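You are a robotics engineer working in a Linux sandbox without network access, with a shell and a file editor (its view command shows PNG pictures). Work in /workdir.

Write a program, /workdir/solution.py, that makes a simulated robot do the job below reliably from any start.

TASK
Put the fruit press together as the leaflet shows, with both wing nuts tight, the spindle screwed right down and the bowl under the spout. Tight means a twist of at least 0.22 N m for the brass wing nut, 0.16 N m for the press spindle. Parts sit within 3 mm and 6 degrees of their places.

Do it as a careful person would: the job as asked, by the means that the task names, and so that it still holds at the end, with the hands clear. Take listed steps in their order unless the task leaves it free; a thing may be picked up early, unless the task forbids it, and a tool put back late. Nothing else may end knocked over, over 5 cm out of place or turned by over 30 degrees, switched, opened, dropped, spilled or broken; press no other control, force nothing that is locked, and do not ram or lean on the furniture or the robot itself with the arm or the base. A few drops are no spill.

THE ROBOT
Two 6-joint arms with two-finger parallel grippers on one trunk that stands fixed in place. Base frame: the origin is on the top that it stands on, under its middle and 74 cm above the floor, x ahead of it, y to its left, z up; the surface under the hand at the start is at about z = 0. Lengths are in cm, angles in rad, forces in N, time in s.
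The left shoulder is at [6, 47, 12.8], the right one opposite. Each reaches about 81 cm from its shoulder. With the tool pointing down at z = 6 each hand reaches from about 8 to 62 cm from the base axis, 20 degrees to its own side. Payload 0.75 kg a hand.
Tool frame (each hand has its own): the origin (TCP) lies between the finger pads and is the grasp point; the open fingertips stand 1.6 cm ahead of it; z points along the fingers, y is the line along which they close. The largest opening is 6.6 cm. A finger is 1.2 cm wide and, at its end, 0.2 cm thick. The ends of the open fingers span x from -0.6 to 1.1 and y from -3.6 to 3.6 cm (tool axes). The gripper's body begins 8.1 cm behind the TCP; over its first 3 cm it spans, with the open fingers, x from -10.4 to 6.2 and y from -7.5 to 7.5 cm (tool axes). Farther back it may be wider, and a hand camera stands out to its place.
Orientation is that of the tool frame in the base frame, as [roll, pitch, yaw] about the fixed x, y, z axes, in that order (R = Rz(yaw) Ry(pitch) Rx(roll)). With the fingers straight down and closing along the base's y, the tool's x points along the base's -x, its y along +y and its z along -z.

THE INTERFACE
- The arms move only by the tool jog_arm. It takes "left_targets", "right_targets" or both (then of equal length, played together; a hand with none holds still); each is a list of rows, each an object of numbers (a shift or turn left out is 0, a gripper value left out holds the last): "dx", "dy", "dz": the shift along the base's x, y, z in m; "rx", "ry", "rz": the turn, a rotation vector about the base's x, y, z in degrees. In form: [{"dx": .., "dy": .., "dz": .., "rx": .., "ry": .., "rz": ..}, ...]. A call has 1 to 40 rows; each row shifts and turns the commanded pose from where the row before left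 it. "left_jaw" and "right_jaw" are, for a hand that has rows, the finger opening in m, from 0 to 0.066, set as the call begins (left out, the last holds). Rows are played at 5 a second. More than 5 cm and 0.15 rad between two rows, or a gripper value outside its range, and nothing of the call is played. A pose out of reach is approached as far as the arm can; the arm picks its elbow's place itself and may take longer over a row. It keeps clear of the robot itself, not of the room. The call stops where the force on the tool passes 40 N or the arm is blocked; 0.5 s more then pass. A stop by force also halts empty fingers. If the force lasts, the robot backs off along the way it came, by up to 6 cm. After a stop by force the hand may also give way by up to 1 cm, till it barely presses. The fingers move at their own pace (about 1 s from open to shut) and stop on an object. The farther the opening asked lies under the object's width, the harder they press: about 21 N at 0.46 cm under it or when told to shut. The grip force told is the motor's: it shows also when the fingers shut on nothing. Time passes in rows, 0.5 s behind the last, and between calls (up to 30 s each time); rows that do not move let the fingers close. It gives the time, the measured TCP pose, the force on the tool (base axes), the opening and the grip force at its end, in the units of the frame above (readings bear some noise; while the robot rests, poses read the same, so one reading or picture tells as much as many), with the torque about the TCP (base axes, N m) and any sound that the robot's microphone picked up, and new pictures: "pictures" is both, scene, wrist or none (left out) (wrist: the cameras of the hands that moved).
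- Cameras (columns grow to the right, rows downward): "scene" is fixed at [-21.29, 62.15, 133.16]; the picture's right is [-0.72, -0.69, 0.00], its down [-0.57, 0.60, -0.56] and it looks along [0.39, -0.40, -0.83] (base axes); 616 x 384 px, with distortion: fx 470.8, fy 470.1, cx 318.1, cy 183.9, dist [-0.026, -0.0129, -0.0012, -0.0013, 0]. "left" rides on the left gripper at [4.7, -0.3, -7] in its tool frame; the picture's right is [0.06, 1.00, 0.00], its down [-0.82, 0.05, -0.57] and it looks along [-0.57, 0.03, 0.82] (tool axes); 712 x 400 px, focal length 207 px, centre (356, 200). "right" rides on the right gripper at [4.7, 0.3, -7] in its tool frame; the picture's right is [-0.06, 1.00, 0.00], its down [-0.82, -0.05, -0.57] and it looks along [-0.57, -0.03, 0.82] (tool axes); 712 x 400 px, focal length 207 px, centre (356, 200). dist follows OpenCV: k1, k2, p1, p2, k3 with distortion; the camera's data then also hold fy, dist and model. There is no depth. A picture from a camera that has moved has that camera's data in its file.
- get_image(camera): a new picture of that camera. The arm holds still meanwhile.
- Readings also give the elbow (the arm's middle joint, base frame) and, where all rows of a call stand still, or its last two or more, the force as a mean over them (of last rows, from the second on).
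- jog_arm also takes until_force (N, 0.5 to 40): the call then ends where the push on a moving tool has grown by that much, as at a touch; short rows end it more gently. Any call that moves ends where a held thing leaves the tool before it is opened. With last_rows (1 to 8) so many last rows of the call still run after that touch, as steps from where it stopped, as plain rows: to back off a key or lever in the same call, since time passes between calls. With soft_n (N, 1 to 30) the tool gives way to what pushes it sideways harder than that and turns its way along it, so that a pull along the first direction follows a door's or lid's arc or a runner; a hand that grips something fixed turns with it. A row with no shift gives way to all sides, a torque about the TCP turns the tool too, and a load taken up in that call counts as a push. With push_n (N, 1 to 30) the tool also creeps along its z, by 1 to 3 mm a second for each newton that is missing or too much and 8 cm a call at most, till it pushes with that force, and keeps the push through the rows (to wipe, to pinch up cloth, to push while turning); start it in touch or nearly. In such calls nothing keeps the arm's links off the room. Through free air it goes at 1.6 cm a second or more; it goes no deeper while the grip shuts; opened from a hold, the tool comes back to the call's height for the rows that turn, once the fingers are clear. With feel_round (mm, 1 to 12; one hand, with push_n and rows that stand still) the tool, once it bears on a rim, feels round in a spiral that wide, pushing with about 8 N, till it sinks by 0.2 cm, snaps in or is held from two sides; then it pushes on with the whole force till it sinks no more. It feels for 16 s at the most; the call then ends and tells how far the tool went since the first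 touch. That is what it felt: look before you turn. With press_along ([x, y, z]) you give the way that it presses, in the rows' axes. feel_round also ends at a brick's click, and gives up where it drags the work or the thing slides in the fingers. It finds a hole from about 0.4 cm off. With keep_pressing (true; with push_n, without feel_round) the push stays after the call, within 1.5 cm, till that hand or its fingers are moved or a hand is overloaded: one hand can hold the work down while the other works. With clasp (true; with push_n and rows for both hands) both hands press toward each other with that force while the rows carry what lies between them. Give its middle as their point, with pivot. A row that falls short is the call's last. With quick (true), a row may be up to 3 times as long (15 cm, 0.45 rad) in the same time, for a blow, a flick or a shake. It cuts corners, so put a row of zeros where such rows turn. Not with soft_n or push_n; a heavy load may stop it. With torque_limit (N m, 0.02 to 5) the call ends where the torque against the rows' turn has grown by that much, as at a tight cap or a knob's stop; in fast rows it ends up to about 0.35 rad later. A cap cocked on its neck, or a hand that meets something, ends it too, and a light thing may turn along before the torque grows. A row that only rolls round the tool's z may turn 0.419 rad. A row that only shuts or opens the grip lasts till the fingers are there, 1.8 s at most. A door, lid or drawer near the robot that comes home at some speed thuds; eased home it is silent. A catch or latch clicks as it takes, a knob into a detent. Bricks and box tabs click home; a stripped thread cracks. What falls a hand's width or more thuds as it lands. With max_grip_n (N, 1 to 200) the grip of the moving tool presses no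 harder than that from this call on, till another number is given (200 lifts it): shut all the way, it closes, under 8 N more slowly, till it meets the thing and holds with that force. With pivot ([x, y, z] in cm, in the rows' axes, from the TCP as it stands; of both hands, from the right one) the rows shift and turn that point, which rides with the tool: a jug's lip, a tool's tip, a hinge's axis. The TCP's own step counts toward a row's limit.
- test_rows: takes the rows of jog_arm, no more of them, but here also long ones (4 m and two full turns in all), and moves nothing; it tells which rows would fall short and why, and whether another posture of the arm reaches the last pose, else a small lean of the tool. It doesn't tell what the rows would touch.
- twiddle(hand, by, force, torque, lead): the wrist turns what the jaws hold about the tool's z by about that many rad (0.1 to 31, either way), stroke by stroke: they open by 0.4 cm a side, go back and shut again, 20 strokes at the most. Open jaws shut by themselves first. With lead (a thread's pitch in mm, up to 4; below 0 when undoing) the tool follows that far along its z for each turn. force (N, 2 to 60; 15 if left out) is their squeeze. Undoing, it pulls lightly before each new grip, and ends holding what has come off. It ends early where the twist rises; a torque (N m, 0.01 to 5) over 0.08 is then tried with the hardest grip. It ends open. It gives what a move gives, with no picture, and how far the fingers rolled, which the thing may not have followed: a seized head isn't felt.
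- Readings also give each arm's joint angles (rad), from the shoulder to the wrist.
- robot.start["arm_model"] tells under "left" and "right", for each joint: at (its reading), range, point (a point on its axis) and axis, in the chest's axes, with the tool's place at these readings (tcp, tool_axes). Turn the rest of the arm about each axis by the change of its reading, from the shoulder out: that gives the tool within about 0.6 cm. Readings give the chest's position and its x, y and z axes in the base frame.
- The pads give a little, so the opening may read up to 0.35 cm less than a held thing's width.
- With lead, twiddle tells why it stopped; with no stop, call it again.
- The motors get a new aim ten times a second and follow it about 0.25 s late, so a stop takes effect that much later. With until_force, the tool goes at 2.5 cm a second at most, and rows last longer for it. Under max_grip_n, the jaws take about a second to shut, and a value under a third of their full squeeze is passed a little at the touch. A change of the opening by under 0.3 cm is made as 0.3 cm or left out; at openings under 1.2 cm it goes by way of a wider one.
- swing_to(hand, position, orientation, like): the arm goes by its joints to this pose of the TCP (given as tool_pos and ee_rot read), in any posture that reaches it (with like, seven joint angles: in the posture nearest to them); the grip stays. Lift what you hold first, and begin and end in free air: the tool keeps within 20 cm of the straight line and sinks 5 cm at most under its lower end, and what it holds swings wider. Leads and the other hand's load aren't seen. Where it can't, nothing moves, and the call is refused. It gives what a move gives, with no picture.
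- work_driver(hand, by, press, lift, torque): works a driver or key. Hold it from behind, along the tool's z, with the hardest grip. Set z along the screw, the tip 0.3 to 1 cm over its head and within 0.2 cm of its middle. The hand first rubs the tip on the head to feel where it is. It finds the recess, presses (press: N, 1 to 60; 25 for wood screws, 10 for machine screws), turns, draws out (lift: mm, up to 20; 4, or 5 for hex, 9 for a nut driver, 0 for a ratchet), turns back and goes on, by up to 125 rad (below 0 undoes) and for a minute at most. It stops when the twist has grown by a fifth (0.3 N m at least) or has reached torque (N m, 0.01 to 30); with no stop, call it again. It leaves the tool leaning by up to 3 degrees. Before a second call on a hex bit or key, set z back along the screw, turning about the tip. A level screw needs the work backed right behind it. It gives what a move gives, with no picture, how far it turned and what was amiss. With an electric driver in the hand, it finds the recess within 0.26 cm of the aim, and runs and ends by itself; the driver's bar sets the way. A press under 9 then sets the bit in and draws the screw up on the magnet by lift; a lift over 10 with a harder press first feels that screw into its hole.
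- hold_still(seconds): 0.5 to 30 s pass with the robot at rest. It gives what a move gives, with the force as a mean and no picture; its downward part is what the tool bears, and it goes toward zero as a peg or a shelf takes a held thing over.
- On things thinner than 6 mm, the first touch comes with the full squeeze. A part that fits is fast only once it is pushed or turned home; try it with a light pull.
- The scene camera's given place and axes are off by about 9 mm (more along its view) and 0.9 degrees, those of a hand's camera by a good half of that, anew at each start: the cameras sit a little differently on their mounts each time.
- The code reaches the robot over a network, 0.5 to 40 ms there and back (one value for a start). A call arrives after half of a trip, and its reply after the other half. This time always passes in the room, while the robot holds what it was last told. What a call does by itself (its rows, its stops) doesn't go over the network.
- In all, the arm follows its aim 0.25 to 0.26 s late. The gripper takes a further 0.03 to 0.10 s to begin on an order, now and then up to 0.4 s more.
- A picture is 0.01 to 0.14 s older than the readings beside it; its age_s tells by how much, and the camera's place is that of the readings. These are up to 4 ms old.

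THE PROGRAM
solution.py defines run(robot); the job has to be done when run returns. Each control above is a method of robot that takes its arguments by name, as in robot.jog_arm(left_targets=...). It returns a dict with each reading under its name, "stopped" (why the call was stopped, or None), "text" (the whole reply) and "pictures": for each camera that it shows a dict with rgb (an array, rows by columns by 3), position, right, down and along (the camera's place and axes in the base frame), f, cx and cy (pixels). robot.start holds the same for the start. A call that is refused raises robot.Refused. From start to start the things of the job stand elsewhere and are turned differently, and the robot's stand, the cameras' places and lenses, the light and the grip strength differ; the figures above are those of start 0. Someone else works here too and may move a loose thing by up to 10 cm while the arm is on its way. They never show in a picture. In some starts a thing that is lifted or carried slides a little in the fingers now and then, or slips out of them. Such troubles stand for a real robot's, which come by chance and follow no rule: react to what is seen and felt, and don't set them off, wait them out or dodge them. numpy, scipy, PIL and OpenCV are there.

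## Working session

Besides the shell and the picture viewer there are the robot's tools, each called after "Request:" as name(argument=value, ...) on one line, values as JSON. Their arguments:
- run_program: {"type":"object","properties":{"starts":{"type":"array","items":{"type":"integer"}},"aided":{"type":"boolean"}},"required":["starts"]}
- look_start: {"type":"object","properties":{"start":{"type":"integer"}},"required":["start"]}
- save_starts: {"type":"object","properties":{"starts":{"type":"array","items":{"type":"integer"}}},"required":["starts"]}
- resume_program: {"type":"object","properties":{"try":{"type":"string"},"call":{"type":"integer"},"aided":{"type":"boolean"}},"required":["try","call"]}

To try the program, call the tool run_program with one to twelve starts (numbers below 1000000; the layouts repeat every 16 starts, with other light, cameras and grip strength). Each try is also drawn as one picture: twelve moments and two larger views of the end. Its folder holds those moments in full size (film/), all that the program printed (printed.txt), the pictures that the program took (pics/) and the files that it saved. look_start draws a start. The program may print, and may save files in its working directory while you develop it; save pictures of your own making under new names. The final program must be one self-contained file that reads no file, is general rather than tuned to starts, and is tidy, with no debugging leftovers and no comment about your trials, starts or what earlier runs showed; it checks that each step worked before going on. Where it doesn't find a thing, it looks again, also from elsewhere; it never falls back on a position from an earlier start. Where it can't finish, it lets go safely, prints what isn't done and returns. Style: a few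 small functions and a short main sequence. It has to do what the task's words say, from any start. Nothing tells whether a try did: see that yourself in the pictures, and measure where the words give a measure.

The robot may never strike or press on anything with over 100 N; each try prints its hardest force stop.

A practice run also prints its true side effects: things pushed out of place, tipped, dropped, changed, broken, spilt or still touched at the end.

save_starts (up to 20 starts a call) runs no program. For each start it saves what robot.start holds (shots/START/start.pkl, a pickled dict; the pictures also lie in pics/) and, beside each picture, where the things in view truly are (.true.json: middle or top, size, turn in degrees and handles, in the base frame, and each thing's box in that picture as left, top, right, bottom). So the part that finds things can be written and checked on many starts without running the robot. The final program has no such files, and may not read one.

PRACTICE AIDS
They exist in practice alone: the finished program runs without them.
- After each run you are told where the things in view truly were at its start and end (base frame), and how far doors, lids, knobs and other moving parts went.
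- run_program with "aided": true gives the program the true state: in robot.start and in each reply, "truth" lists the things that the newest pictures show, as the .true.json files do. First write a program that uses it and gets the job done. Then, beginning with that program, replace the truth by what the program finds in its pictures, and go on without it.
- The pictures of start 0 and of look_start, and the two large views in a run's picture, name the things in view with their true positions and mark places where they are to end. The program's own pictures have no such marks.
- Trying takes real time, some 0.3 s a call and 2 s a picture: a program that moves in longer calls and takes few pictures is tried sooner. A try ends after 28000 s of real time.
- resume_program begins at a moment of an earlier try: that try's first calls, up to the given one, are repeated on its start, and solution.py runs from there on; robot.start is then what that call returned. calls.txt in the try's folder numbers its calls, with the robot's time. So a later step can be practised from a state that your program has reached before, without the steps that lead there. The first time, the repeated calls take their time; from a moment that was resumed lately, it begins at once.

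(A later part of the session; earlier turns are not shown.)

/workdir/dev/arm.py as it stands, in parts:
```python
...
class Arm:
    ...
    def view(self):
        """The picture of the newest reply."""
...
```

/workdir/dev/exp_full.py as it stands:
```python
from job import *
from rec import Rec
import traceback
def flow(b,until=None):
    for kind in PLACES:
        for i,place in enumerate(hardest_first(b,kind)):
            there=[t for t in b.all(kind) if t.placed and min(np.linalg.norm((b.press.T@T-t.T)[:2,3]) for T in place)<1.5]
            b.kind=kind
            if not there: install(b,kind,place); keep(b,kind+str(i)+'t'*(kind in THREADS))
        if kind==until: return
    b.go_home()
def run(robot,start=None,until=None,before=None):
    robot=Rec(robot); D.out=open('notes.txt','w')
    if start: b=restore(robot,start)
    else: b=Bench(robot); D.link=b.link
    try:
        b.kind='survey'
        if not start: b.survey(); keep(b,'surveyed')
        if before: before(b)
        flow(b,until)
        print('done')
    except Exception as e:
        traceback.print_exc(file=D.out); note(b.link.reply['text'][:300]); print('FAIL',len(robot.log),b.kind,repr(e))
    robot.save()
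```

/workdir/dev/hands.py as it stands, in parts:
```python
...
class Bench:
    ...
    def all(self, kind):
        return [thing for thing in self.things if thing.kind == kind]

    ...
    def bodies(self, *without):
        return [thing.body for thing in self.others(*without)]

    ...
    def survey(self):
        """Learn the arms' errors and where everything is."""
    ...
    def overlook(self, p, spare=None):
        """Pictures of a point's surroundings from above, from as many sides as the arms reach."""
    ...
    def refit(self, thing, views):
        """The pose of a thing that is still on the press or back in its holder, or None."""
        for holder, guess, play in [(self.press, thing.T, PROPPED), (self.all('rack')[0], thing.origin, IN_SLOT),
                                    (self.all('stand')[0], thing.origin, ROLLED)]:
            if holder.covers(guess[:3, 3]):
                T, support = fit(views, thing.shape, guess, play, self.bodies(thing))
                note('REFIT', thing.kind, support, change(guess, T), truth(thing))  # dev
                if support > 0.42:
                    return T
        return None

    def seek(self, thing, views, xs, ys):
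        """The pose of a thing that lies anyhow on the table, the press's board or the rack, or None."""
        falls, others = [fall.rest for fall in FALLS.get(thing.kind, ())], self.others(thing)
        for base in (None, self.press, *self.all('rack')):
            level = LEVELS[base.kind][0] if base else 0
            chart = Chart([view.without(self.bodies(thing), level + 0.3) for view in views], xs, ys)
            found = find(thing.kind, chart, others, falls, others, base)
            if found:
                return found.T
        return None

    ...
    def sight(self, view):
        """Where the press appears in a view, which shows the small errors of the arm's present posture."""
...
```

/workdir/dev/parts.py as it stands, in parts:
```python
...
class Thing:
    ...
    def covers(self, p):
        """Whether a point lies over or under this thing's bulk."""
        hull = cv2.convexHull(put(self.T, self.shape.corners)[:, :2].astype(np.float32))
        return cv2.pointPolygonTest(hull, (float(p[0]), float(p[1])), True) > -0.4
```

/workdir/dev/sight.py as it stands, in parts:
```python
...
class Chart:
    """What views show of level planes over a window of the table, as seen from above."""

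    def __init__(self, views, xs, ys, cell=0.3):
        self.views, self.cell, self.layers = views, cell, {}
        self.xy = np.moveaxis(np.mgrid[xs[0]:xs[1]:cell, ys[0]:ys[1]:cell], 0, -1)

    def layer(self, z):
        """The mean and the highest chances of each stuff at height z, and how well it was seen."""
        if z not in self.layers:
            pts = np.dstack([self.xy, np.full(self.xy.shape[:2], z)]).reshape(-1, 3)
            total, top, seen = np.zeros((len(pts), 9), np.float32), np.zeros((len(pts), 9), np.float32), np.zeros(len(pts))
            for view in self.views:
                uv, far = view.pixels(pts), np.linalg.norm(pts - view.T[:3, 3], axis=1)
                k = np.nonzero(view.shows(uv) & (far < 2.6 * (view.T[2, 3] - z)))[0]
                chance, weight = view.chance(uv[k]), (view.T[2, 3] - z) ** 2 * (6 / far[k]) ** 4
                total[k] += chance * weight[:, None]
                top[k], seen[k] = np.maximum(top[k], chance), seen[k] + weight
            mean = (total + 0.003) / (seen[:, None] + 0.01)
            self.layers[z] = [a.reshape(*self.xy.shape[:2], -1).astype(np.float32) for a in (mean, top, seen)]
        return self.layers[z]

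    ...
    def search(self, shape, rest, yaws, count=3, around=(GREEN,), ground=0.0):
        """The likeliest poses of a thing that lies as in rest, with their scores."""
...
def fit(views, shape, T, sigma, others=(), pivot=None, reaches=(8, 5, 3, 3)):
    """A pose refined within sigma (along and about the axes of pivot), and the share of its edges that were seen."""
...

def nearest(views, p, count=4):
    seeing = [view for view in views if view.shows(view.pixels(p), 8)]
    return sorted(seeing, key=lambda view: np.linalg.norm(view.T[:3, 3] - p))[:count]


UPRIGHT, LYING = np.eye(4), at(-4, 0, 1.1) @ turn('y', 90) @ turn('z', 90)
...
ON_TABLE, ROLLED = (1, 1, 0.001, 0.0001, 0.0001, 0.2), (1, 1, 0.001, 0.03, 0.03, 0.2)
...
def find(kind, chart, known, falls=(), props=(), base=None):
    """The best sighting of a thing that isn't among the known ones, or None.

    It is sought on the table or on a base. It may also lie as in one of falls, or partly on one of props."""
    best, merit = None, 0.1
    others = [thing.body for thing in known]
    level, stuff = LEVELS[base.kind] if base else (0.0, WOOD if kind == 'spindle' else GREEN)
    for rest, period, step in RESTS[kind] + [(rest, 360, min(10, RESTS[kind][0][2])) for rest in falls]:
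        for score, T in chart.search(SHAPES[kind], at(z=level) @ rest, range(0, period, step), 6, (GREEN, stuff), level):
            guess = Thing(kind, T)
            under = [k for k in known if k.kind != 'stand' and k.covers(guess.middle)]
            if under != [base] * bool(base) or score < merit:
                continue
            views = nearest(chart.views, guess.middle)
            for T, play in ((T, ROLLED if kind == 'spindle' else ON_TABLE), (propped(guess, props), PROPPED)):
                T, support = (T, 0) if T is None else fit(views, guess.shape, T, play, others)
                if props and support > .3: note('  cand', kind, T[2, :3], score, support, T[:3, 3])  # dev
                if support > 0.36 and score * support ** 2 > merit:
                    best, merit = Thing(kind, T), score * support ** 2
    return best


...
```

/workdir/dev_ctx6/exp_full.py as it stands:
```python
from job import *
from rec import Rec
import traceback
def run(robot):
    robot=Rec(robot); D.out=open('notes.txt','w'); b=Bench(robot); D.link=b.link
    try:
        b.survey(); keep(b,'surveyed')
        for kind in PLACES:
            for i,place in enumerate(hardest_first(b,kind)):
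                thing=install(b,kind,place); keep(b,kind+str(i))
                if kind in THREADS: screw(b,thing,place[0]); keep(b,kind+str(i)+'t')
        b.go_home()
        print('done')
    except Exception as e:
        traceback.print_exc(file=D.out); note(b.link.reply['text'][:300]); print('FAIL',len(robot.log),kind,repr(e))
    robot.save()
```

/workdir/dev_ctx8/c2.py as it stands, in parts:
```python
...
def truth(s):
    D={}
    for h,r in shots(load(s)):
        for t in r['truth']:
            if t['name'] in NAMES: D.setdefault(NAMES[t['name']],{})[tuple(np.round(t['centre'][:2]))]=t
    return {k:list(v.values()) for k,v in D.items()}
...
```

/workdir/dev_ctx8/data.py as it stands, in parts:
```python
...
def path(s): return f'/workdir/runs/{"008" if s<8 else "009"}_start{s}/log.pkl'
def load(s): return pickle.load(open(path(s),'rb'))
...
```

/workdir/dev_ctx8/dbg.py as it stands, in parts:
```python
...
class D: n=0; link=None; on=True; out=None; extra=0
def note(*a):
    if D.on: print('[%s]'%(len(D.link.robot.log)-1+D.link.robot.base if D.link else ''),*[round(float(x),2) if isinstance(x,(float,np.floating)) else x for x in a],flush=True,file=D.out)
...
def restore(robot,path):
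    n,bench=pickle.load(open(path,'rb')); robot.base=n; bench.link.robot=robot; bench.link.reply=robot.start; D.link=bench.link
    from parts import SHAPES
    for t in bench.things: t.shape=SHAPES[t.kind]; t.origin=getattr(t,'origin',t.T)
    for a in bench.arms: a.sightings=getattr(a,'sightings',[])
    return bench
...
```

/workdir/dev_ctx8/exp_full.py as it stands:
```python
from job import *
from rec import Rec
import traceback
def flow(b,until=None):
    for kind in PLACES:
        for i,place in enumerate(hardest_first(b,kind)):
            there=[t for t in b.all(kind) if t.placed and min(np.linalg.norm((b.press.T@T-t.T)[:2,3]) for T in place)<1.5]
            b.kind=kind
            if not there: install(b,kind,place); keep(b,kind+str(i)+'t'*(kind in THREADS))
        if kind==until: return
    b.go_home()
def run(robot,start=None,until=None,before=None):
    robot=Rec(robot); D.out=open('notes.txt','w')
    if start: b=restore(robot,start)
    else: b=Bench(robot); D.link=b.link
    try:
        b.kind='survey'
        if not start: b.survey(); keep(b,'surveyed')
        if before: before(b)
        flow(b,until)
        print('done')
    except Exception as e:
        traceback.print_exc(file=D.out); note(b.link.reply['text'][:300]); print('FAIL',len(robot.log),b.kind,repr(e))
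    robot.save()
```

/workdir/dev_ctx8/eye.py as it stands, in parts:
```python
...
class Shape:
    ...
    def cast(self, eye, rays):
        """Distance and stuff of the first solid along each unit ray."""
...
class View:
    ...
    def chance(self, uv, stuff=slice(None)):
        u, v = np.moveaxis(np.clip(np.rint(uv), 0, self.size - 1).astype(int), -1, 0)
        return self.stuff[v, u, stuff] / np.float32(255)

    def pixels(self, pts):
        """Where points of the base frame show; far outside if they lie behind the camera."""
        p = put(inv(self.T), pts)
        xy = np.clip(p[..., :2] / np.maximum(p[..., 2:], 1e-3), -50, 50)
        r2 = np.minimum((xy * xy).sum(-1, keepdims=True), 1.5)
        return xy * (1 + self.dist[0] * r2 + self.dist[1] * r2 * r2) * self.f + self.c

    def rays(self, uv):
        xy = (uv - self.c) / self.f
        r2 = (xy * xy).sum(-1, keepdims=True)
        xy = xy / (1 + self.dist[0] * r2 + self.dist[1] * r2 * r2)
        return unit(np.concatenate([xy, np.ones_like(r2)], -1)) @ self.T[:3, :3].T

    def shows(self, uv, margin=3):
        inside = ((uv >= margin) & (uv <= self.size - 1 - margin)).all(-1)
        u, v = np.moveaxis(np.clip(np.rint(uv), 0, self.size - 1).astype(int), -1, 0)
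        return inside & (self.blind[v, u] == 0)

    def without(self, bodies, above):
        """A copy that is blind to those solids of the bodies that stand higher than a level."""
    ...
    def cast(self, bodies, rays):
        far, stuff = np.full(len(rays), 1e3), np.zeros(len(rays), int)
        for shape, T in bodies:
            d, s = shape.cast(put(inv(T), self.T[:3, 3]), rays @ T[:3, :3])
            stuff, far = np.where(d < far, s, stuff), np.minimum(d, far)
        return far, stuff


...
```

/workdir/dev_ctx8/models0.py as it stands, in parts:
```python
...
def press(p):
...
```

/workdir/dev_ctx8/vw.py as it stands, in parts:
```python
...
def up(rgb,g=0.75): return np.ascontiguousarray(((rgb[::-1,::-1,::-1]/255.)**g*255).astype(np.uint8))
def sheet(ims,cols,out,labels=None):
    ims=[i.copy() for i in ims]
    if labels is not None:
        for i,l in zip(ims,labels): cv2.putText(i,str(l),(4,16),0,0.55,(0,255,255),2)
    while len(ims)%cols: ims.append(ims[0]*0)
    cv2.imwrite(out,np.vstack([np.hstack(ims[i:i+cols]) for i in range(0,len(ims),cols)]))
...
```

```bash
cd /workdir/runs; cat 039_start19/notes.txt | cut -c1-200 | head -20; ls 039_start19/pics | head -80 | tr '\n' ' '; cat ../dev/sh.py; cat ../dev/data.py; cat ../dev/c2.py; python - <<'E'
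import json
print(json.load(open('/workdir/start0/pics/000_scene.json')))
E
ls ../shots/0 ../shots/0/pics; cat ../shots/0/pics/000_scene.true.json | head -c 600
```

```text
[35] !! '' stopped in row 5 (right hand): the arm was blocked; the commanded pose is now the measured one []
Traceback (most recent call last):
  File "/workdir/dev/exp_full.py", line 18, in run
    if not start: b.survey(); keep(b,'surveyed')
                  ~~~~~~~~^^
  File "/workdir/dev/hands.py", line 73, in survey
    raise Mishap('not found: ' + ', '.join(missing))
arm.Mishap: not found: nut
[38] t: 118.1
left_tool_pos: [24.52, 47.99, 30.35]
left_ee_rot: [-3.108, 0.018, -3.112]
left_force: [0.7, 0.7, 1.0]
left_ft_torque: [-0.02, 0.04, -0.03]
left_gripper_width: 6.6
left_finger_force: 0.0
left_joint angles: [-0.091, -0.545, 0.0, 1.819, 0.035, 1.854, -0.051]
left_elbow: [-4.4, 46.1, 41.5]
righ
000_left.json 000_left.png 000_right.json 000_right.png 000_scene.json 000_scene.png 003_left.json 003_left.png 004_left.json 004_left.png 006_left.json 006_left.png 007_left.json 007_left.png 009_left.json 009_left.png 010_left.json 010_left.png 012_left.json 012_left.png 015_right.json 015_right.png 016_right.json 016_right.png 017_right.json 017_right.png 019_right.json 019_right.png 020_right.json 020_right.png 022_right.json 022_right.png 023_right.json 023_right.png 029_left.json 029_left.png 030_left.json 030_left.png 032_left.json 032_left.png 033_left.json 033_left.png 035_left.json 035_left.png 036_left.json 036_left.png 038_left.json 038_left.png 040_left.json 040_left.png 043_right.json 043_right.png 044_right.json 044_right.png 046_right.json 046_right.png 047_right.json 047_right.png 049_right.json 049_right.png 050_right.json 050_right.png 051_right.json 051_right.png 053_right.json 053_right.png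 import sys,cv2,glob,vw,numpy as np
# usage: sh.py run cols scale crop(x0,y0,x1,y1 in 712x400 px or -) calls...
run,cols,sc,crop=sys.argv[1:5]; d=glob.glob(f'/workdir/runs/{run}*')[0]; ims=[]
for c in sys.argv[5:]:
    im=cv2.imread(f'{d}/o/'+c.split('_')[0].zfill(4)+c[len(c.split('_')[0]):]+'.jpg')
    if crop!='-': x0,y0,x1,y1=(int(int(k)*1.5) for k in crop.split(',')); im=im[y0:y1,x0:x1]
    ims.append(cv2.resize(im,None,fx=float(sc),fy=float(sc),interpolation=cv2.INTER_AREA if float(sc)<1 else cv2.INTER_CUBIC))
vw.sheet(ims,int(cols),'/workdir/v/a.png',sys.argv[5:])
import pickle,glob,json,numpy as np
def path(s): return f'/workdir/runs/{"008" if s<8 else "009"}_start{s}/log.pkl'
def load(s): return pickle.load(open(path(s),'rb'))
def shots(log):
    out=[]
    for n,kw,r in log[1:]:
        for h in('left','right'):
            if r.get('pictures') and h in r['pictures']: out.append((h,r))
    return out
from c1 import *
LY=pose((-4,0,1.07))@turn('y',90)@turn('z',90); I=np.eye(4)
REST=dict(staves=[(I,range(0,180,5))],grid=[(I,range(0,180,10))],plate=[(I,[0])],block=[(I,range(0,90,10))],hoop=[(I,range(0,45,5))],beam=[(I,range(0,180,3))],
 nut=[(I,range(0,180,15))],spindle=[(LY,range(0,360,10)),(I,range(0,180,10))],bowl=[(I,[0])],stand=[(I,range(0,90,10))])
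NAMES={'stave holder':'staves','drain grid':'grid','pressing plate':'plate','packing block':'block','press hoop':'hoop','cross beam':'beam','brass wing nut':'nut','press spindle':'spindle','cider bowl':'bowl','screw holder':'stand','leaflet':'leaflet'}
def truth(s):
    D={}
    for h,r in shots(load(s)):
        for t in r['truth']:
            if t['name'] in NAMES: D.setdefault(NAMES[t['name']],{})[tuple(np.round(t['centre'][:2]))]=t
    return {k:list(v.values()) for k,v in D.items()}
def refine(shape,T,views,others,reaches=(8,5,3,3)):
    near=sorted([v for v in views if v.shows(v.pixels(T[:3,3]+[0,0,1]),8)],key=lambda v:np.linalg.norm(v.T[:3,3]-T[:3,3]))[:4]
    cams=[v.T for v in near]
    x,tally=adjust(lambda x:[(v,c,shape,on_table(T,x),others) for v,c in zip(near,cams)],np.zeros(3),[1,1,.2],reaches)
    return on_table(T,x),tally[:,1].sum()/(tally[:,0].sum()+3)
def ready(s):
    arms,views=setup(s); cals,P=pickle.load(open(f'cal{s}.pkl','rb'))
    for a,c in zip(arms,cals): a.cal=c
    for v in views: v.arm.mask(v)
    return arms,views,P
if __name__=='__main__':
  for s in map(int,sys.argv[1:]):
    arms,views,P=ready(s); tr=truth(s); t=time.time()
    ch=Chart(views,(-5,75),(-82,82)); out=''; th=[[SHAPES['press'],P]]; names=['press']
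    for name,rests in REST.items():
        c=[]
        for rest,yaws in rests:
            for sc,T in ch.search(SHAPES[name],rest,yaws,4):
                T,sup=refine(SHAPES[name],T,views,[TABLE,(SHAPES['press'],P)]); c.append((sc,sup,T))
        c.sort(key=lambda c:-c[0]*c[1]**2)
        mid=lambda T: put(T,[0,0,3.6*(name=='spindle')])[:2]
        e=[min([np.linalg.norm(mid(T)-t['centre'][:2]) for t in tr.get(name,[])] or [-1]) for _,_,T in c]
        n=1+(name=='nut'); bad=[i for i in range(len(c)) if e[i]>3][:1]; good=[i for i in range(len(c)) if e[i]<=3][:n]
        out+=' %s%s '%(name[:3],'' if good==list(range(n)) else '!!')+','.join('%d/%d'%(c[i][0]*100,c[i][1]*100) for i in good)+'|'+''.join('%d/%d'%(c[i][0]*100,c[i][1]*100) for i in bad)
        for i in good: th.append([SHAPES[name],c[i][2]]); names.append(name)
    t1=time.time(); calibrate(arms,views,th,(6,4,3,3))
    print(s,out,'%.0f %.0f'%(t1-t,time.time()-t1))
    pickle.dump(([a.cal for a in arms],[(n,T) for n,(_,T) in zip(names,th)]),open(f'all{s}.pkl','wb'))
{'position': [-21.29, 62.15, 133.16], 'right': [-0.723, -0.6908, 0.0], 'down': [-0.5731, 0.5998, -0.5584], 'along': [0.3857, -0.4037, -0.8296], 'f': 470.8, 'cx': 318.1, 'cy': 183.9, 'fy': 470.1, 'dist': [-0.026, -0.0129, -0.0012, -0.0013, 0], 'model': 'radial', 'age_s': 0.015}
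../shots/0:
pics
start.pkl

../shots/0/pics:
000_left.json
000_left.png
000_left.true.json
000_right.json
000_right.png
000_right.true.json
000_scene.json
000_scene.png
000_scene.true.json
{"time_s": 0.0, "things": [{"name": "press stave", "centre": [31.3, 21.2, 4.6], "size": [1.2, 4.4, 8.0], "yaw": -63.0, "tilt": 0, "foot_top_z": [0.6, 8.6], "box": [279, 231, 292, 236]}, {"name": "press stave", "centre": [33.2, 17.6, 4.6], "size": [1.2, 4.4, 8.0], "yaw": -63.0, "tilt": 0, "foot_top_z": [0.6, 8.6]}, {"name": "press stave", "centre": [35.0, 14.1, 4.6], "size": [1.2, 4.4, 8.0], "yaw": -63.0, "tilt": 0, "foot_top_z": [0.6, 8.6], "box": [285, 207, 295, 219]}, {"name": "press stave", "centre": [36.9, 10.5, 4.6], "size": [1.2, 4.4, 8.0], "yaw": -63.0, "tilt": 0, "foot_top_z": [0.6, 8.
```

View /workdir/runs/039_start27/film.png

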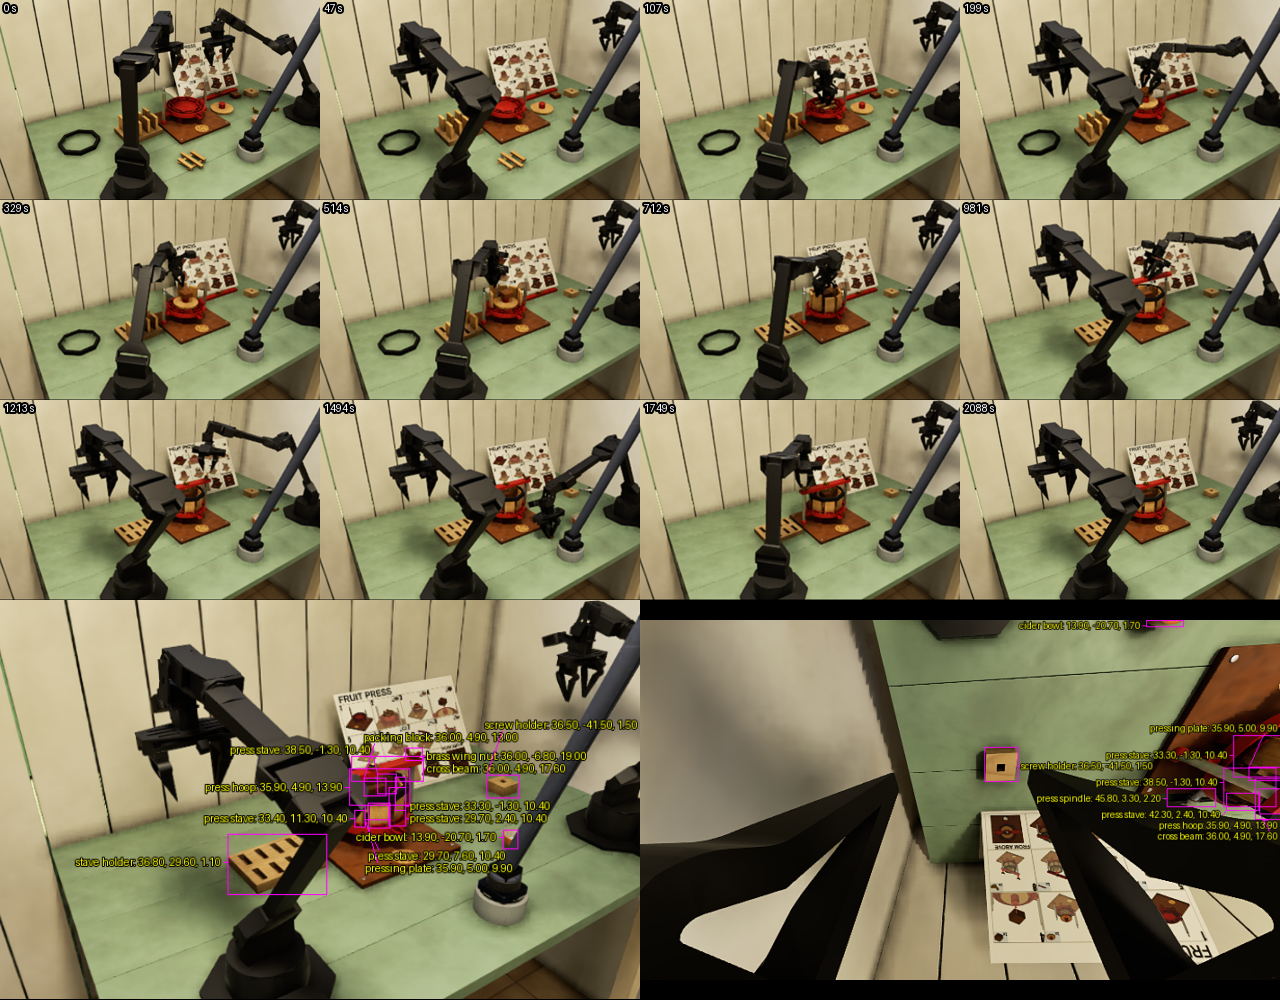

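```bash
cd /workdir/runs; awk '/PLAN spindle/,/LOST/' 039_start27/notes.txt | grep -v "press 0" | cut -c1-150 | head -40; ls 039_start27/pics/*.png | tail -38 | head -10; cat ../dev/vw.py
```

```text
[980] PLAN spindle 5.16 right 1.4 tilt 13 [ 0.   0.  18.3] up1.0 True
[980] travel left [1.0, 3.1] 17
[981] travel right [2.7, 0.6] 15
[983] spot spindle 0.59 [-1.4  3.5 -6.1 -2.3  4.2  0.3]
[985] spot spindle 0.56 [ 0.1  0.4 -6.5 -2.6  4.1 -0.1]
[988] at grasp [-0.2 -0.1  0.4  0.1  0.2  0. ] [-0.4  0.3  1.6]
[990] width 1.3
[992] held [0.6  0.57 0.57 0.51] [-0.6 -0.   1.1  0.7  2.2  0.2] 
[992] travel right [1.2, 2.1, 1.1] 43
[995] held [0.65 0.62 0.22 0.55] [ 0.1  0.1  0.1 -0.2 -0.  -0.2] 
[997] hover [-0.   1.1 -0.9  0.1  0.2 -0. ] 
[998] held [0.64 0.61 0.24 0.54] [ 0.   0.   0.  -0.  -0.  -0.1] 
[1003] hover [ 0.  -0.7 -3.  -0.1  0.5  0.3] 
[1004] lower -0.15 [ 0.4 -0.3  0.4 -0.2 -0.4  0.1] [ 0.8 -1.3  1.4] 
[1005] !! '' stopped in row 2 (right hand): the held thing left the tool; the commanded pose is now the measured one ['heard: thud']
[1005] MISHAP stopped in row 2 (right hand): the held thing left the tool; the commanded pose is now the measured one 
[1007] travel right [3.1, 3.0] 30
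[1008] travel left [3.1] 16
[1010] travel left [3.1] 8
[1012] travel left [3.1] 14
[1013] travel right [3.1] 15
[1015] travel right [3.1] 8
[1017]   cand spindle [-0.01  1.   -0.01] 0.42 0.32 [ 50.13 -10.84   1.14]
[1017]   cand spindle [-0.01  1.    0.  ] 0.34 0.39 [53.92  4.    1.08]
[1017]   cand spindle [-0.07  0.97  0.23] 0.34 0.31 [35.45 19.31  1.05]
[1017] REFIT spindle 0.12 [ 4.5 -0.3  0.4  1.4 -5.9 -3.4] 
[1017] travel right [3.1] 16
[1036]   cand spindle [-0.02  1.    0.  ] 0.54 0.34 [ 62.86 -51.32   1.09]
[1056] RELOCATE spindle LOST T [45.8  3.3  2.2] y101 t111 f-0.8
039_start27/pics/696_right.png
039_start27/pics/706_right.png
039_start27/pics/717_right.png
039_start27/pics/728_right.png
039_start27/pics/739_right.png
039_start27/pics/752_right.png
039_start27/pics/763_right.png
039_start27/pics/772_right.png
039_start27/pics/784_right.png
039_start27/pics/796_right.png
import pickle, cv2, numpy as np
def pics(path):
    out=[]
    for r in pickle.load(open(path,'rb')):
        if 'cmd' in r and r['pictures'] and r['cmd'][0] in r['pictures']:
            p=dict(r['pictures'][r['cmd'][0]]); p['r']=r; p['hand']=r['cmd'][0]; out.append(p)
    return out
def up(rgb,g=0.75): return np.ascontiguousarray(((rgb[::-1,::-1,::-1]/255.)**g*255).astype(np.uint8))
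def sheet(ims,cols,out,labels=None):
    ims=[i.copy() for i in ims]
    if labels is not None:
        for i,l in zip(ims,labels): cv2.putText(i,str(l),(4,16),0,0.55,(0,255,255),2)
    while len(ims)%cols: ims.append(ims[0]*0)
    cv2.imwrite(out,np.vstack([np.hstack(ims[i:i+cols]) for i in range(0,len(ims),cols)]))
def big(im,s): return cv2.resize(im,None,fx=s,fy=s,interpolation=cv2.INTER_CUBIC)
def rectify(p,c,z,half,res=0.05,yaw=0):
    a=np.arange(-half,half,res); u,v=np.meshgrid(-a,-a,indexing='ij'); cs,sn=np.cos(np.radians(yaw)),np.sin(np.radians(yaw))
    W=np.stack([c[0]+cs*u-sn*v,c[1]+sn*u+cs*v,0*u+z],-1)-p['position']
    zz=W@p['along']; x=W@p['right']/zz*p['f']+p['cx']-.5; y=W@p['down']/zz*p['f']+p['cy']-.5
    im=cv2.remap(p['rgb'][:,:,::-1],x.astype('f4'),y.astype('f4'),cv2.INTER_CUBIC)
    im=((im/255.)**.7*255).astype(np.uint8)
    for k in range(-int(half),int(half)+1):
        i=int(round((half-k)/res)); L=10 if k%5 else 22
        n=im.shape[0]//2
        cv2.line(im,(i,n-L//3),(i,n+L//3),(255,255,0),1); cv2.line(im,(n-L//3,i),(n+L//3,i),(255,255,0),1)
    return im
```

```bash
cd /workdir/runs/039_start27; ls pics/*.png | sed 's/pics.//' | sort -n | tail -36 | head -8; python - <<'E'
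import sys; sys.path.insert(0,'/workdir/dev')
import vw,cv2,glob,numpy as np
f=sorted(glob.glob('pics/*.png'),key=lambda s:int(s[5:].split('_')[0]))[-34:-30]
ims=[vw.up(cv2.imread(x)[:,:,::-1],.7) for x in f]
vw.sheet(ims,2,'/workdir/v/a.png',f)
E
```

```text
1057_right.png
1060_right.png
1073_left.png
1075_left.png
1078_right.png
1080_right.png
1084_left.png
1085_left.png
```

View /workdir/v/a.png

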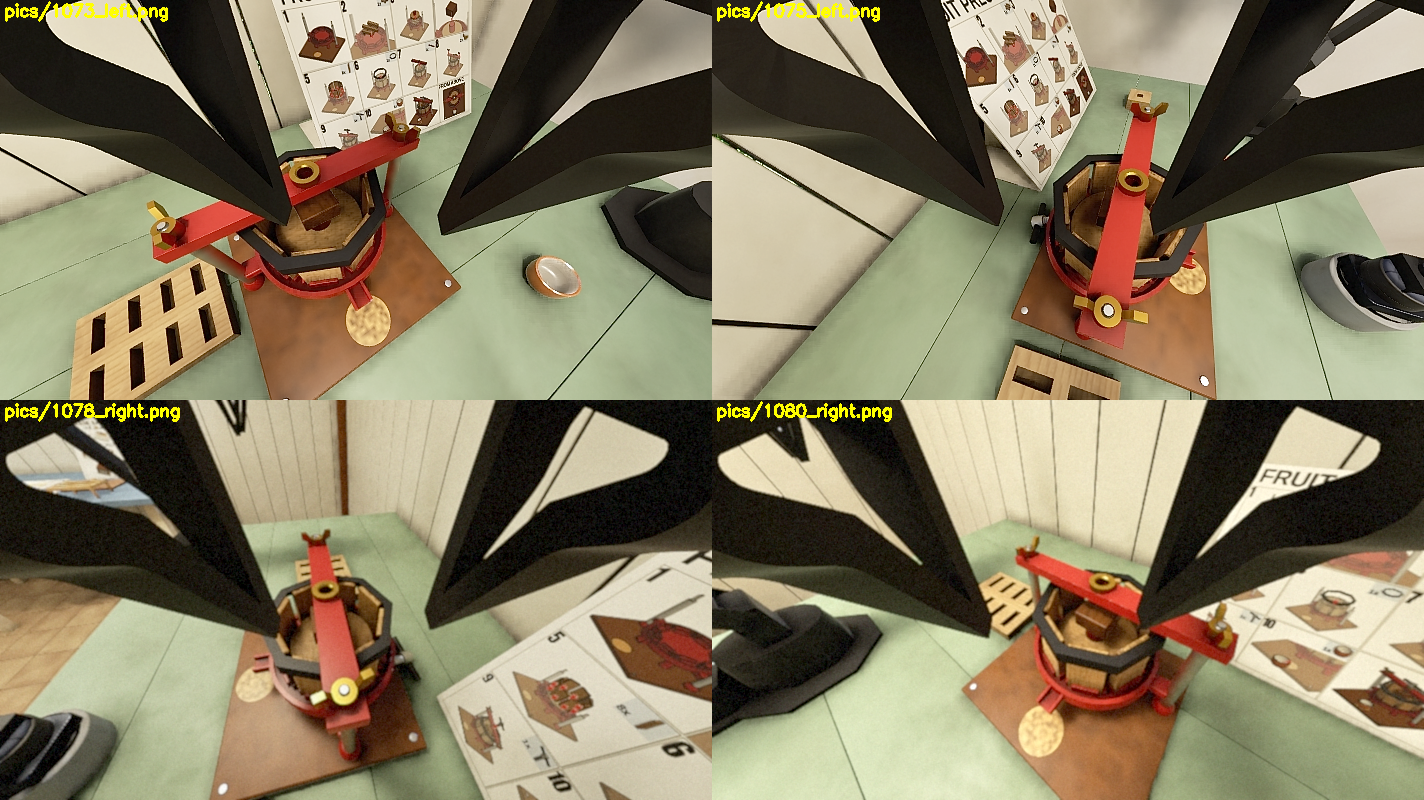

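```bash
cd /workdir/dev; cat ../runs/039_start19/pics/003_left.json; echo; cat > replay.py <<'E'
"""offline stand-in for the robot: gives back a run's logged replies and pictures"""
import pickle,glob,json,cv2,numpy as np,os
from job import *
def picture(f):
    p=json.load(open(f[:-3]+'json')); p['rgb']=np.ascontiguousarray(cv2.imread(f)[:,:,::-1]); return p
class Replay:
    class Refused(Exception): pass
    def __init__(s,run,at=0):
        s.dir=d='/workdir/runs/'+run; s.base,s.all=pickle.load(open(d+'/log.pkl','rb'))
        F=sorted(glob.glob(d+'/pics/*_left.png')+glob.glob(d+'/pics/*_right.png'),key=lambda f:int(os.path.basename(f).split('_')[0]))
        first=[f for f in F if os.path.basename(f).startswith('000')]; F=[f for f in F if f not in first]
        idx=[i for i,(c,kw,r) in enumerate(s.all) if kw.get('pictures')]
        assert len(idx)==len(F),(len(idx),len(F)); s.files=dict(zip(idx,F))
        s.log=[None]*(1+at-s.base if at else 1)
        if at: s.start=s.reply(at-s.base-1)
        else:
            n=int(run.split('start')[1]); s.start=pickle.load(open(f'/workdir/shots/{n}/start.pkl','rb'))
    def reply(s,i):
        r=dict(s.all[i][2]); r['pictures']={}
        if i in s.files: r['pictures'][s.files[i].split('_')[-1][:-4]]=picture(s.files[i])
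        return r
    def jog_arm(s,**kw):
        i=len(s.log)-1; s.log.append(None)
        old=s.all[i][1]; assert set(old)==set(kw),('diverged',i+1+s.base,old.keys(),kw.keys())
        return s.reply(i)
def bench_at(run,name):
    """the bench of a checkpoint, and the replay that goes on from it"""
    path=f'/workdir/runs/{run}/{name}.pkl'; n=pickle.load(open(path,'rb'))[0]
    R=Replay(run,n); base=R.base; b=restore(R,path); R.base=base; return b,R
def view_at(b,R,call):
    """the view that a call returned"""
    b.link.reply=R.reply(call-R.base-1); name=list(b.link.reply['pictures'])[0]
    return [a for a in b.arms if a.name==name][0].view()
def calls_with_pictures(R,a,z): return [i+1+R.base for i in R.files if a<=i+1+R.base<=z]
E
ls ../shots
```

```text
{"position": [19.74, 55.09, 36.81], "right": [-0.2326, 0.9725, -0.003], "down": [0.7996, 0.193, 0.5687], "along": [0.5536, 0.1299, -0.8225], "f": 207.3, "cx": 356.0, "cy": 200.0, "age_s": 0.049}
0
1
10
11
12
13
14
15
2
3
4
5
6
7
8
9
```

Request:
save_starts(starts=[19])

```text
shots/19: start.pkl, pics/000_scene.true.json, pics/000_right.true.json, pics/000_left.true.json
```

```bash
cd /workdir/dev; sed -i "s|    robot=Rec(robot); D.out=open('notes.txt','w')|    pickle.dump(robot.start,open('start.pkl','wb')); robot=Rec(robot); D.out=open('notes.txt','w')|" exp_full.py
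sed -i "s|s.start=pickle.load(open(f'/workdir/shots/{n}/start.pkl','rb'))|s.start=pickle.load(open(d+'/start.pkl' if os.path.exists(d+'/start.pkl') else f'/workdir/shots/{n}/start.pkl','rb'))|" replay.py
cat > q1.py <<'E'
from replay import *
import sight,hands
os.chdir('/tmp')
R=Replay('039_start19'); b=Bench(R); D.link=b.link
f0=sight.find; kept={}
def find(kind,chart,known,*a,**k):
    t=f0(kind,chart,known,*a,**k); print(kind,t and t.middle)
    if kind=='nut':
        kept['chart']=chart
        for score,T in chart.search(SHAPES['nut'],UPRIGHT,range(0,180,15),6):
            T2,s=fit(nearest(chart.views,T[:3,3]),SHAPES['nut'],T,ON_TABLE,[k.body for k in known]); print('    %.2f %.2f'%(score,s),T2[:2,3])
    return t
hands.find=find
try: b.survey()
except Mishap as m: print(m)
ch=kept['chart']
ims=[]
for p in ([31.6,-32.4,1],[18.7,-34.2,1]):
    for v in nearest(ch.views,np.array(p,float)):
        u,w=np.rint(v.pixels(np.array(p,float))).astype(int)
        im=np.pad(np.dstack([v.rgb,v.stuff[...,BRASS]]),((40,40),(40,40),(0,0)))[w:w+80,u:u+80]
        ims.append(np.vstack([vw.big(vw.up(np.clip(im[...,:3],0,255)),2),vw.big(vw.up(im[...,[3,3,3]],1),2)]))
vw.sheet(ims,8,'/workdir/v/a.png')
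E
python q1.py
```

```text
staves [44.7  37.11  4.3 ]
stand None
grid [22.04 41.98  0.78]
plate [ 40.21 -12.45   1.9 ]
block [ 21.87 -19.78   1.21]
hoop [57.69 61.11  0.85]
beam [ 52.34 -24.73   1.1 ]
nut [ 18.89 -33.76   1.04]
    0.69 0.40 [ 18.89 -33.76]
    0.45 0.33 [ 32.1  -31.65]
    0.38 0.19 [ 69.2  -36.06]
    0.35 0.16 [ 73.07 -37.81]
    0.30 0.11 [ 66.01 -37.99]
    0.22 0.30 [25.49 42.93]
nut None
    0.69 0.39 [ 18.83 -33.74]
    0.45 0.33 [ 32.1  -31.65]
    0.38 0.19 [ 69.2  -36.06]
    0.35 0.16 [ 73.07 -37.81]
    0.30 0.11 [ 66.01 -37.99]
    0.22 0.30 [25.49 42.93]
bowl [ 23.71 -10.73   1.66]
spindle [ 51.08 -45.11   1.02]
staves [44.65 36.71  4.3 ]
stand [ 41.53 -35.88   1.5 ]
grid [22.03 41.72  0.78]
plate [ 39.69 -12.78   1.9 ]
block [ 21.53 -20.59   1.21]
hoop [57.81 60.6   0.85]
beam [ 51.97 -25.06   1.1 ]
nut [ 18.25 -34.25   1.04]
    0.67 0.45 [ 18.25 -34.25]
    0.49 0.36 [ 31.15 -32.29]
    0.39 0.13 [ 67.91 -36.69]
    0.30 0.11 [ 72.8  -38.09]
    0.29 0.15 [ 64.24 -36.34]
    0.22 0.15 [ 53.02 -25.3 ]
nut None
    0.67 0.44 [ 18.21 -34.26]
    0.49 0.36 [ 31.15 -32.29]
    0.39 0.13 [ 67.91 -36.69]
    0.30 0.11 [ 72.8  -38.09]
    0.29 0.15 [ 64.24 -36.34]
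    0.22 0.15 [ 53.02 -25.3 ]
bowl [ 23.49 -11.06   1.66]
spindle [ 50.21 -45.07   1.1 ]
not found: nut
```

View /workdir/v/a.png

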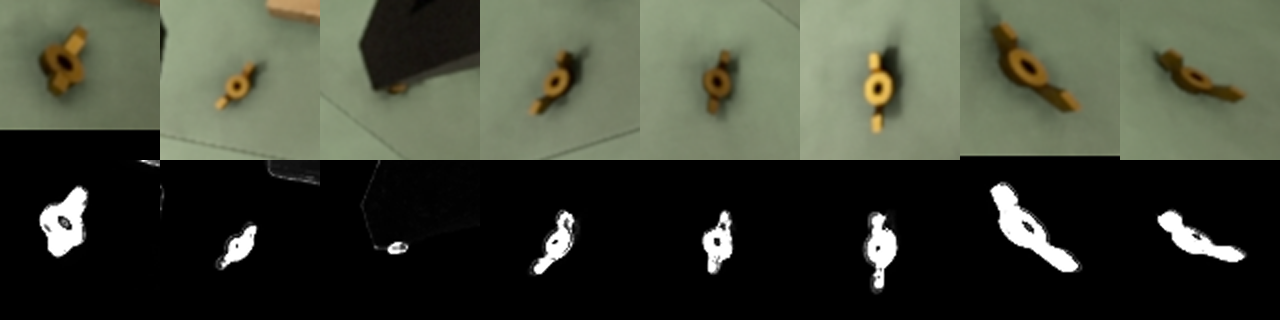

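```bash
cd /workdir/dev; python - <<'E'
import re
def sub(f,a,b):
    s=open(f).read(); assert s.count(a)==1,(f,a); open(f,'w').write(s.replace(a,b))
sub('sight.py','''    def __init__(self, views, xs, ys, cell=0.3):
        self.views, self.cell, self.layers = views, cell, {}
''','''    def __init__(self, views, xs, ys, cell=0.3, known=(), level=0.0):
        self.views, self.cell, self.layers = views, cell, {}
        self.masked = [view.without(known, level + 0.3) for view in views]
''')
sub('sight.py',"            for view in self.views:\n                uv, far","            for view in self.masked:\n                uv, far")
sub('sight.py','''def nearest(views''','''def evidence(views, shape, T, others):
    """How much more (-1 to 1) the colours suit a thing at T than what would show there without it."""
    total, count = 0.0, 0.0
    for view in views:
        corners = np.clip(view.pixels(put(T, shape.corners)), 0, view.size)
        uv = np.stack(np.meshgrid(*np.linspace(corners.min(0), corners.max(0), 30).T), -1).reshape(-1, 2)
        uv = uv[view.shows(uv)]
        (near, own), (far, behind) = (view.cast(bodies, view.rays(uv)) for bodies in ([(shape, T)], [TABLE, *others]))
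        k = (near < far) & (own != behind)
        total += (view.chance(uv[k], own[k]) - view.chance(uv[k], behind[k])).sum()
        count += k.sum() + 0.1 * (near < far).sum()
    return total / (count + 20)


def nearest(views''')
sub('hands.py',"Chart([view.without(self.bodies(thing), level + 0.3) for view in views], xs, ys)","Chart(views, xs, ys, 0.3, self.bodies(thing), level)")
sub('sight.py',"note('  cand', kind, T[2, :3], score, support, T[:3, 3])","note('  cand', kind, T[2, :3], score, support, evidence(views, guess.shape, T, others), Thing(kind, T).middle)")
sub('hands.py',"note('REFIT', thing.kind, support,","note('REFIT', thing.kind, support, evidence(views, thing.shape, T, self.bodies(thing)),")
E
cat > q2.py <<'E'
"""replay a run from a checkpoint up to its next relocation, and rate the candidates: q2.py RUN CHECKPOINT [n]"""
from replay import *
import exp_full,dbg,hands,sight,job,io
os.chdir('/tmp')
run,name=sys.argv[1:3] if (sys:=__import__('sys')) else 0
b,R=bench_at(run,name); buf=io.StringIO(); D.out=buf
hands.show=lambda *a,**k:None; job.keep=exp_full.keep=lambda *a:None
def relocate(self,thing):
    views,(x,y,_)=self.overlook(thing.middle,thing),thing.middle
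    if self.press.covers(thing.middle):
        for view in views: view.T=self.press.T@inv(self.sight(view))@view.T
    r=self.link.robot; self.link.robot=None; pickle.dump((self,thing,views,truth(thing)),open(f'/tmp/reloc_{run}_{name}.pkl','wb'))
    print(run,name,'saved',thing.kind,thing.middle,truth(thing)); sys.exit()
Bench.relocate=relocate
exp_full.flow(b)
E
grep -h -B1000 -m1 RELOCATE ../runs/039_start16/notes.txt | grep KEPT | tail -1; for s in 17 18 21 25 26 27 28 29 31; do awk -v s=$s '/KEPT/{k=$3} /RELOCATE/{if(k!=l)print s,k,$1,$3; l=k}' ../runs/039_start$s/notes.txt; done
```

```text
[118] KEPT block0
17 block0 [143] stave
18 grid0 [79] plate
18 block0 [163] stave
21 stave7 [405] hoop
25 surveyed [25] grid
25 nut0t [702] nut
26 nut0t [695] nut
27 hoop0 [461] beam
27 nut1t [1056] spindle
28 stave1 [267] stave
29 stave6 [349] stave
31 block0 [180] stave
31 nut0t [731] nut
```

```bash
cd /workdir/dev; printf '%s\n' "16 block0" "17 block0" "18 grid0" "18 block0" "21 stave7" "25 nut0t" "26 nut0t" "27 hoop0" "27 nut1t" "28 stave1" "29 stave6" "31 block0" "31 nut0t" | xargs -P2 -L1 sh -c 'OMP_NUM_THREADS=1 python q2.py 039_start$0 $1 2>&1 | tail -1'
cat > q3.py <<'E'
from replay import *
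import sys,hands
os.chdir('/tmp')
for f in sorted(glob.glob('/tmp/reloc_*%s*.pkl'%(sys.argv[1] if sys.argv[1:] else ''))):
    b,thing,views,tr=pickle.load(open(f,'rb')); x,y,_=thing.middle
    print('==',f[11:],thing.kind,thing.middle,tr); D.link=None; hands.truth=lambda *a:''
    T=b.refit(thing,views); T=b.seek(thing,views,(x-24,x+24),(y-24,y+24))
E
python q3.py 2>&1 | awk '/cand/{ if($0 ~ /0\.(3[0-5]?) -?[0-9.]+ \[/ ) next } {print}' | cut -c1-120 > /tmp/q3.txt; wc -l /tmp/q3.txt; awk '/==/{n=0} n++<9' /tmp/q3.txt
```

```text
039_start17 block0 saved stave [42.63 -1.98 10.43] T [42.3 -2.6 10.4] y-22 t0 f6.4
039_start16 block0 saved stave [42.61 -3.16 10.2 ] T [43.5 -3.7 10.4] y-113 t0 f6.4
039_start18 grid0 saved plate [57.33  6.22  1.9 ] T [60.2 14.   1.9] y-151 t0 f0.0
039_start18 block0 saved stave [40.82 33.22  7.22] T [41.6 32.9  4.6] y-111 t0 f0.6
039_start21 stave7 saved hoop [63.23 48.14  0.85] T [65.9 53.7  0.9] y107 t0 f0.0
039_start26 nut0t saved nut [ 15.42 -61.55   1.04] T [ 15.7 -61.1   1.1] y-124 t0 f0.0
039_start25 nut0t saved nut [40.59 12.12 19.68] T [41.  11.8 19.7] y73 t0 f18.6
039_start27 nut1t saved spindle [35.37  4.5  21.66] 
039_start27 hoop0 saved beam [ 16.6  -12.03   1.1 ] T [ 17.1 -11.7   1.1] y-60 t0 f0.0
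039_start29 stave6 saved stave [21.82  5.28 21.47] T [24.7  7.7 10.4] y158 t0 f6.4
039_start28 stave1 saved stave [43.61 -6.71 10.53] T [43.6 -6.3 10.4] y-67 t0 f6.4
039_start31 nut0t saved nut [37.19 16.83 20.6 ] T [36.  -6.8 19. ] y-170 t0 f17.9
039_start31 block0 saved stave [39.35 -1.52 10.34] T [38.6 -1.3 10.4] y112 t0 f6.4
84 /tmp/q3.txt
== 039_start16_block0.pkl stave [42.61 -3.16 10.2 ] T [43.5 -3.7 10.4] y-113 t0 f6.4
[] REFIT stave 0.65 0.6 [ 2.2  4.5  1.9  5.  -2.5  2. ] 
[]   cand stave [-1.  0. -0.] 0.68 0.43 0.01 [40.3  13.55  2.8 ]
[]   cand stave [-1.    0.06 -0.06] 0.68 0.57 0.11 [41.23 13.77  1.75]
[]   cand stave [-1.  0. -0.] 0.58 0.41 0.0 [40.28 15.87  2.8 ]
== 039_start17_block0.pkl stave [42.63 -1.98 10.43] T [42.3 -2.6 10.4] y-22 t0 f6.4
[] REFIT stave 0.68 0.81 [ 5.4 -1.2 -0.1 -1.6 -5.8  1.7] 
[]   cand stave [-1.  0.  0.] 0.65 0.37 -0.23 [44.2  18.92  2.8 ]
[]   cand stave [-0.97  0.23 -0.09] 0.65 0.4 -0.11 [44.19 18.92  2.95]
== 039_start18_block0.pkl stave [40.82 33.22  7.22] T [41.6 32.9  4.6] y-111 t0 f0.6
[] REFIT stave 0.67 0.5 [ 0.  -0.4  0.1  0.  -0.1  0.5] 
[]   cand stave [-0.51  0.85 -0.13] 0.15 0.41 -0.48 [24.23 20.02  2.98]
[]   cand stave [-0.99 -0.1   0.03] 0.23 0.38 -0.6 [23.41 17.77  2.17]
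[]   cand stave [-0.98 -0.2   0.01] 0.2 0.41 -0.68 [26.46 17.19  1.6 ]
[]   cand stave [-0.99 -0.16  0.02] 0.2 0.36 -0.64 [34.27 17.23  1.82]
[]   cand stave [-0. -0.  1.] 0.81 0.38 -0.4 [41.14 39.86  6.2 ]
[]   cand stave [-0. -0.  1.] 0.65 0.39 0.18 [40.62 33.74  6.2 ]
[]   cand stave [0. 0. 1.] 0.49 0.39 0.0 [36.04 31.95  6.2 ]
== 039_start18_grid0.pkl plate [57.33  6.22  1.9 ] T [60.2 14.   1.9] y-151 t0 f0.0
[]   cand plate [ 0. -0.  1.] 0.73 0.62 0.84 [59.56 14.14  1.9 ]
== 039_start21_stave7.pkl hoop [63.23 48.14  0.85] T [65.9 53.7  0.9] y107 t0 f0.0
[]   cand hoop [-0.  0.  1.] 0.77 0.58 0.43 [65.92 53.71  0.85]
== 039_start25_nut0t.pkl nut [40.59 12.12 19.68] T [41.  11.8 19.7] y73 t0 f18.6
[] REFIT nut 0.61 0.63 [-3.2  0.6 -0.3  1.9 -6.3 22.4] 
[]   cand nut [-0.  1. -0.] 0.33 0.36 -0.45 [43.39 23.51  3.12]
[]   cand nut [-0.    0.81 -0.59] 0.36 0.38 -0.42 [43.49 27.38  3.02]
== 039_start26_nut0t.pkl nut [ 15.42 -61.55   1.04] T [ 15.7 -61.1   1.1] y-124 t0 f0.0
[]   cand nut [-0. -0.  1.] 0.71 0.61 0.58 [ 15.3  -61.71   1.04]
[]   cand nut [-0.  1. -0.] 0.61 0.49 0.28 [ 15.54 -61.78   0.92]
[]   cand nut [-0.    0.81 -0.59] 0.64 0.53 0.41 [ 15.53 -61.85   0.82]
== 039_start27_hoop0.pkl beam [ 16.6  -12.03   1.1 ] T [ 17.1 -11.7   1.1] y-60 t0 f0.0
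[]   cand beam [-0. -0.  1.] 0.63 0.61 0.6 [ 16.61 -12.03   1.11]
[]   cand beam [-0. -0.  1.] 0.39 0.45 0.46 [ 17.66 -13.87   1.11]
[]   cand beam [-0. -0.  1.] 0.35 0.43 0.41 [ 15.55 -10.18   1.11]
[]   cand beam [-0. -0.  1.] 0.3 0.37 0.17 [13.84 -7.21  1.11]
[]   cand beam [ 0.  0. -1.] 0.55 0.45 0.53 [ 16.72 -11.99   1.1 ]
[]   cand beam [-0. -0. -1.] 0.46 0.38 0.41 [ 17.88 -14.14   1.1 ]
[]   cand beam [ 0. -0. -1.] 0.44 0.39 0.4 [ 15.69 -10.16   1.1 ]
== 039_start27_nut1t.pkl spindle [35.37  4.5  21.66] 
[] REFIT spindle 0.12 -0.49 [ 4.5 -0.3  0.4  1.4 -5.9 -3.4] 
[]   cand spindle [-0.01  1.    0.  ] 0.34 0.4 0.07 [50.34  3.55  1.09]
== 039_start28_stave1.pkl stave [43.61 -6.71 10.53] T [43.6 -6.3 10.4] y-67 t0 f6.4
[] REFIT stave 0.66 0.8 [ 2.  -1.6 -0.7 -0.9 -1.5  4.9] 
== 039_start29_stave6.pkl stave [21.82  5.28 21.47] T [24.7  7.7 10.4] y158 t0 f6.4
[] REFIT stave 0.16 -0.49 [-2.3 -5.4  1.8  0.8  0.9 -0.8] 
[] REFIT stave 0.11 -0.71 [-0.2  0.7  0.   0.1  0.   0.1] 
[]   cand stave [0.55 0.83 0.1 ] 0.16 0.41 -0.36 [39.44 25.25  3.16]
[]   cand stave [ 0. -0.  1.] 0.8 0.65 0.3 [21.05  8.9   5.32]
[]   cand stave [-0.  1.  0.] 0.62 0.37 -0.05 [18.9   7.82  3.52]
[]   cand stave [0. 1. 0.] 0.49 0.36 -0.45 [19.45  4.59  3.52]
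== 039_start31_block0.pkl stave [39.35 -1.52 10.34] T [38.6 -1.3 10.4] y112 t0 f6.4
[] REFIT stave 0.68 0.82 [ 2.3 -5.4  0.5 -6.3 -2.7 -0.3] 
[]   cand stave [-1.   -0.01 -0.03] 0.55 0.36 -0.25 [22.76 14.39  1.3 ]
== 039_start31_nut0t.pkl nut [37.19 16.83 20.6 ] T [36.  -6.8 19. ] y-170 t0 f17.9
[] REFIT nut 0.06 -0.78 [ 4.5 -2.2 -2.6  1.7 -2.  -3.9] 
[]   cand nut [0.52 0.83 0.21] 0.22 0.37 -0.54 [45.1  18.08  1.88]
[]   cand nut [ 0.39  0.65 -0.65] 0.2 0.39 -0.49 [45.82 17.42  1.28]
[]   cand nut [0. 0. 1.] 0.5 0.38 -0.46 [51.68 31.64  3.24]
[]   cand nut [ 0. -0.  1.] 0.49 0.48 -0.34 [56.69 27.66  3.24]
[]   cand nut [-0. -0.  1.] 0.47 0.4 -0.45 [59.05 30.24  3.24]
[]   cand nut [0. 0. 1.] 0.47 0.4 -0.45 [53.99 34.55  3.24]
[]   cand nut [-0. -0.  1.] 0.44 0.37 -0.47 [49.23 28.74  3.24]
```

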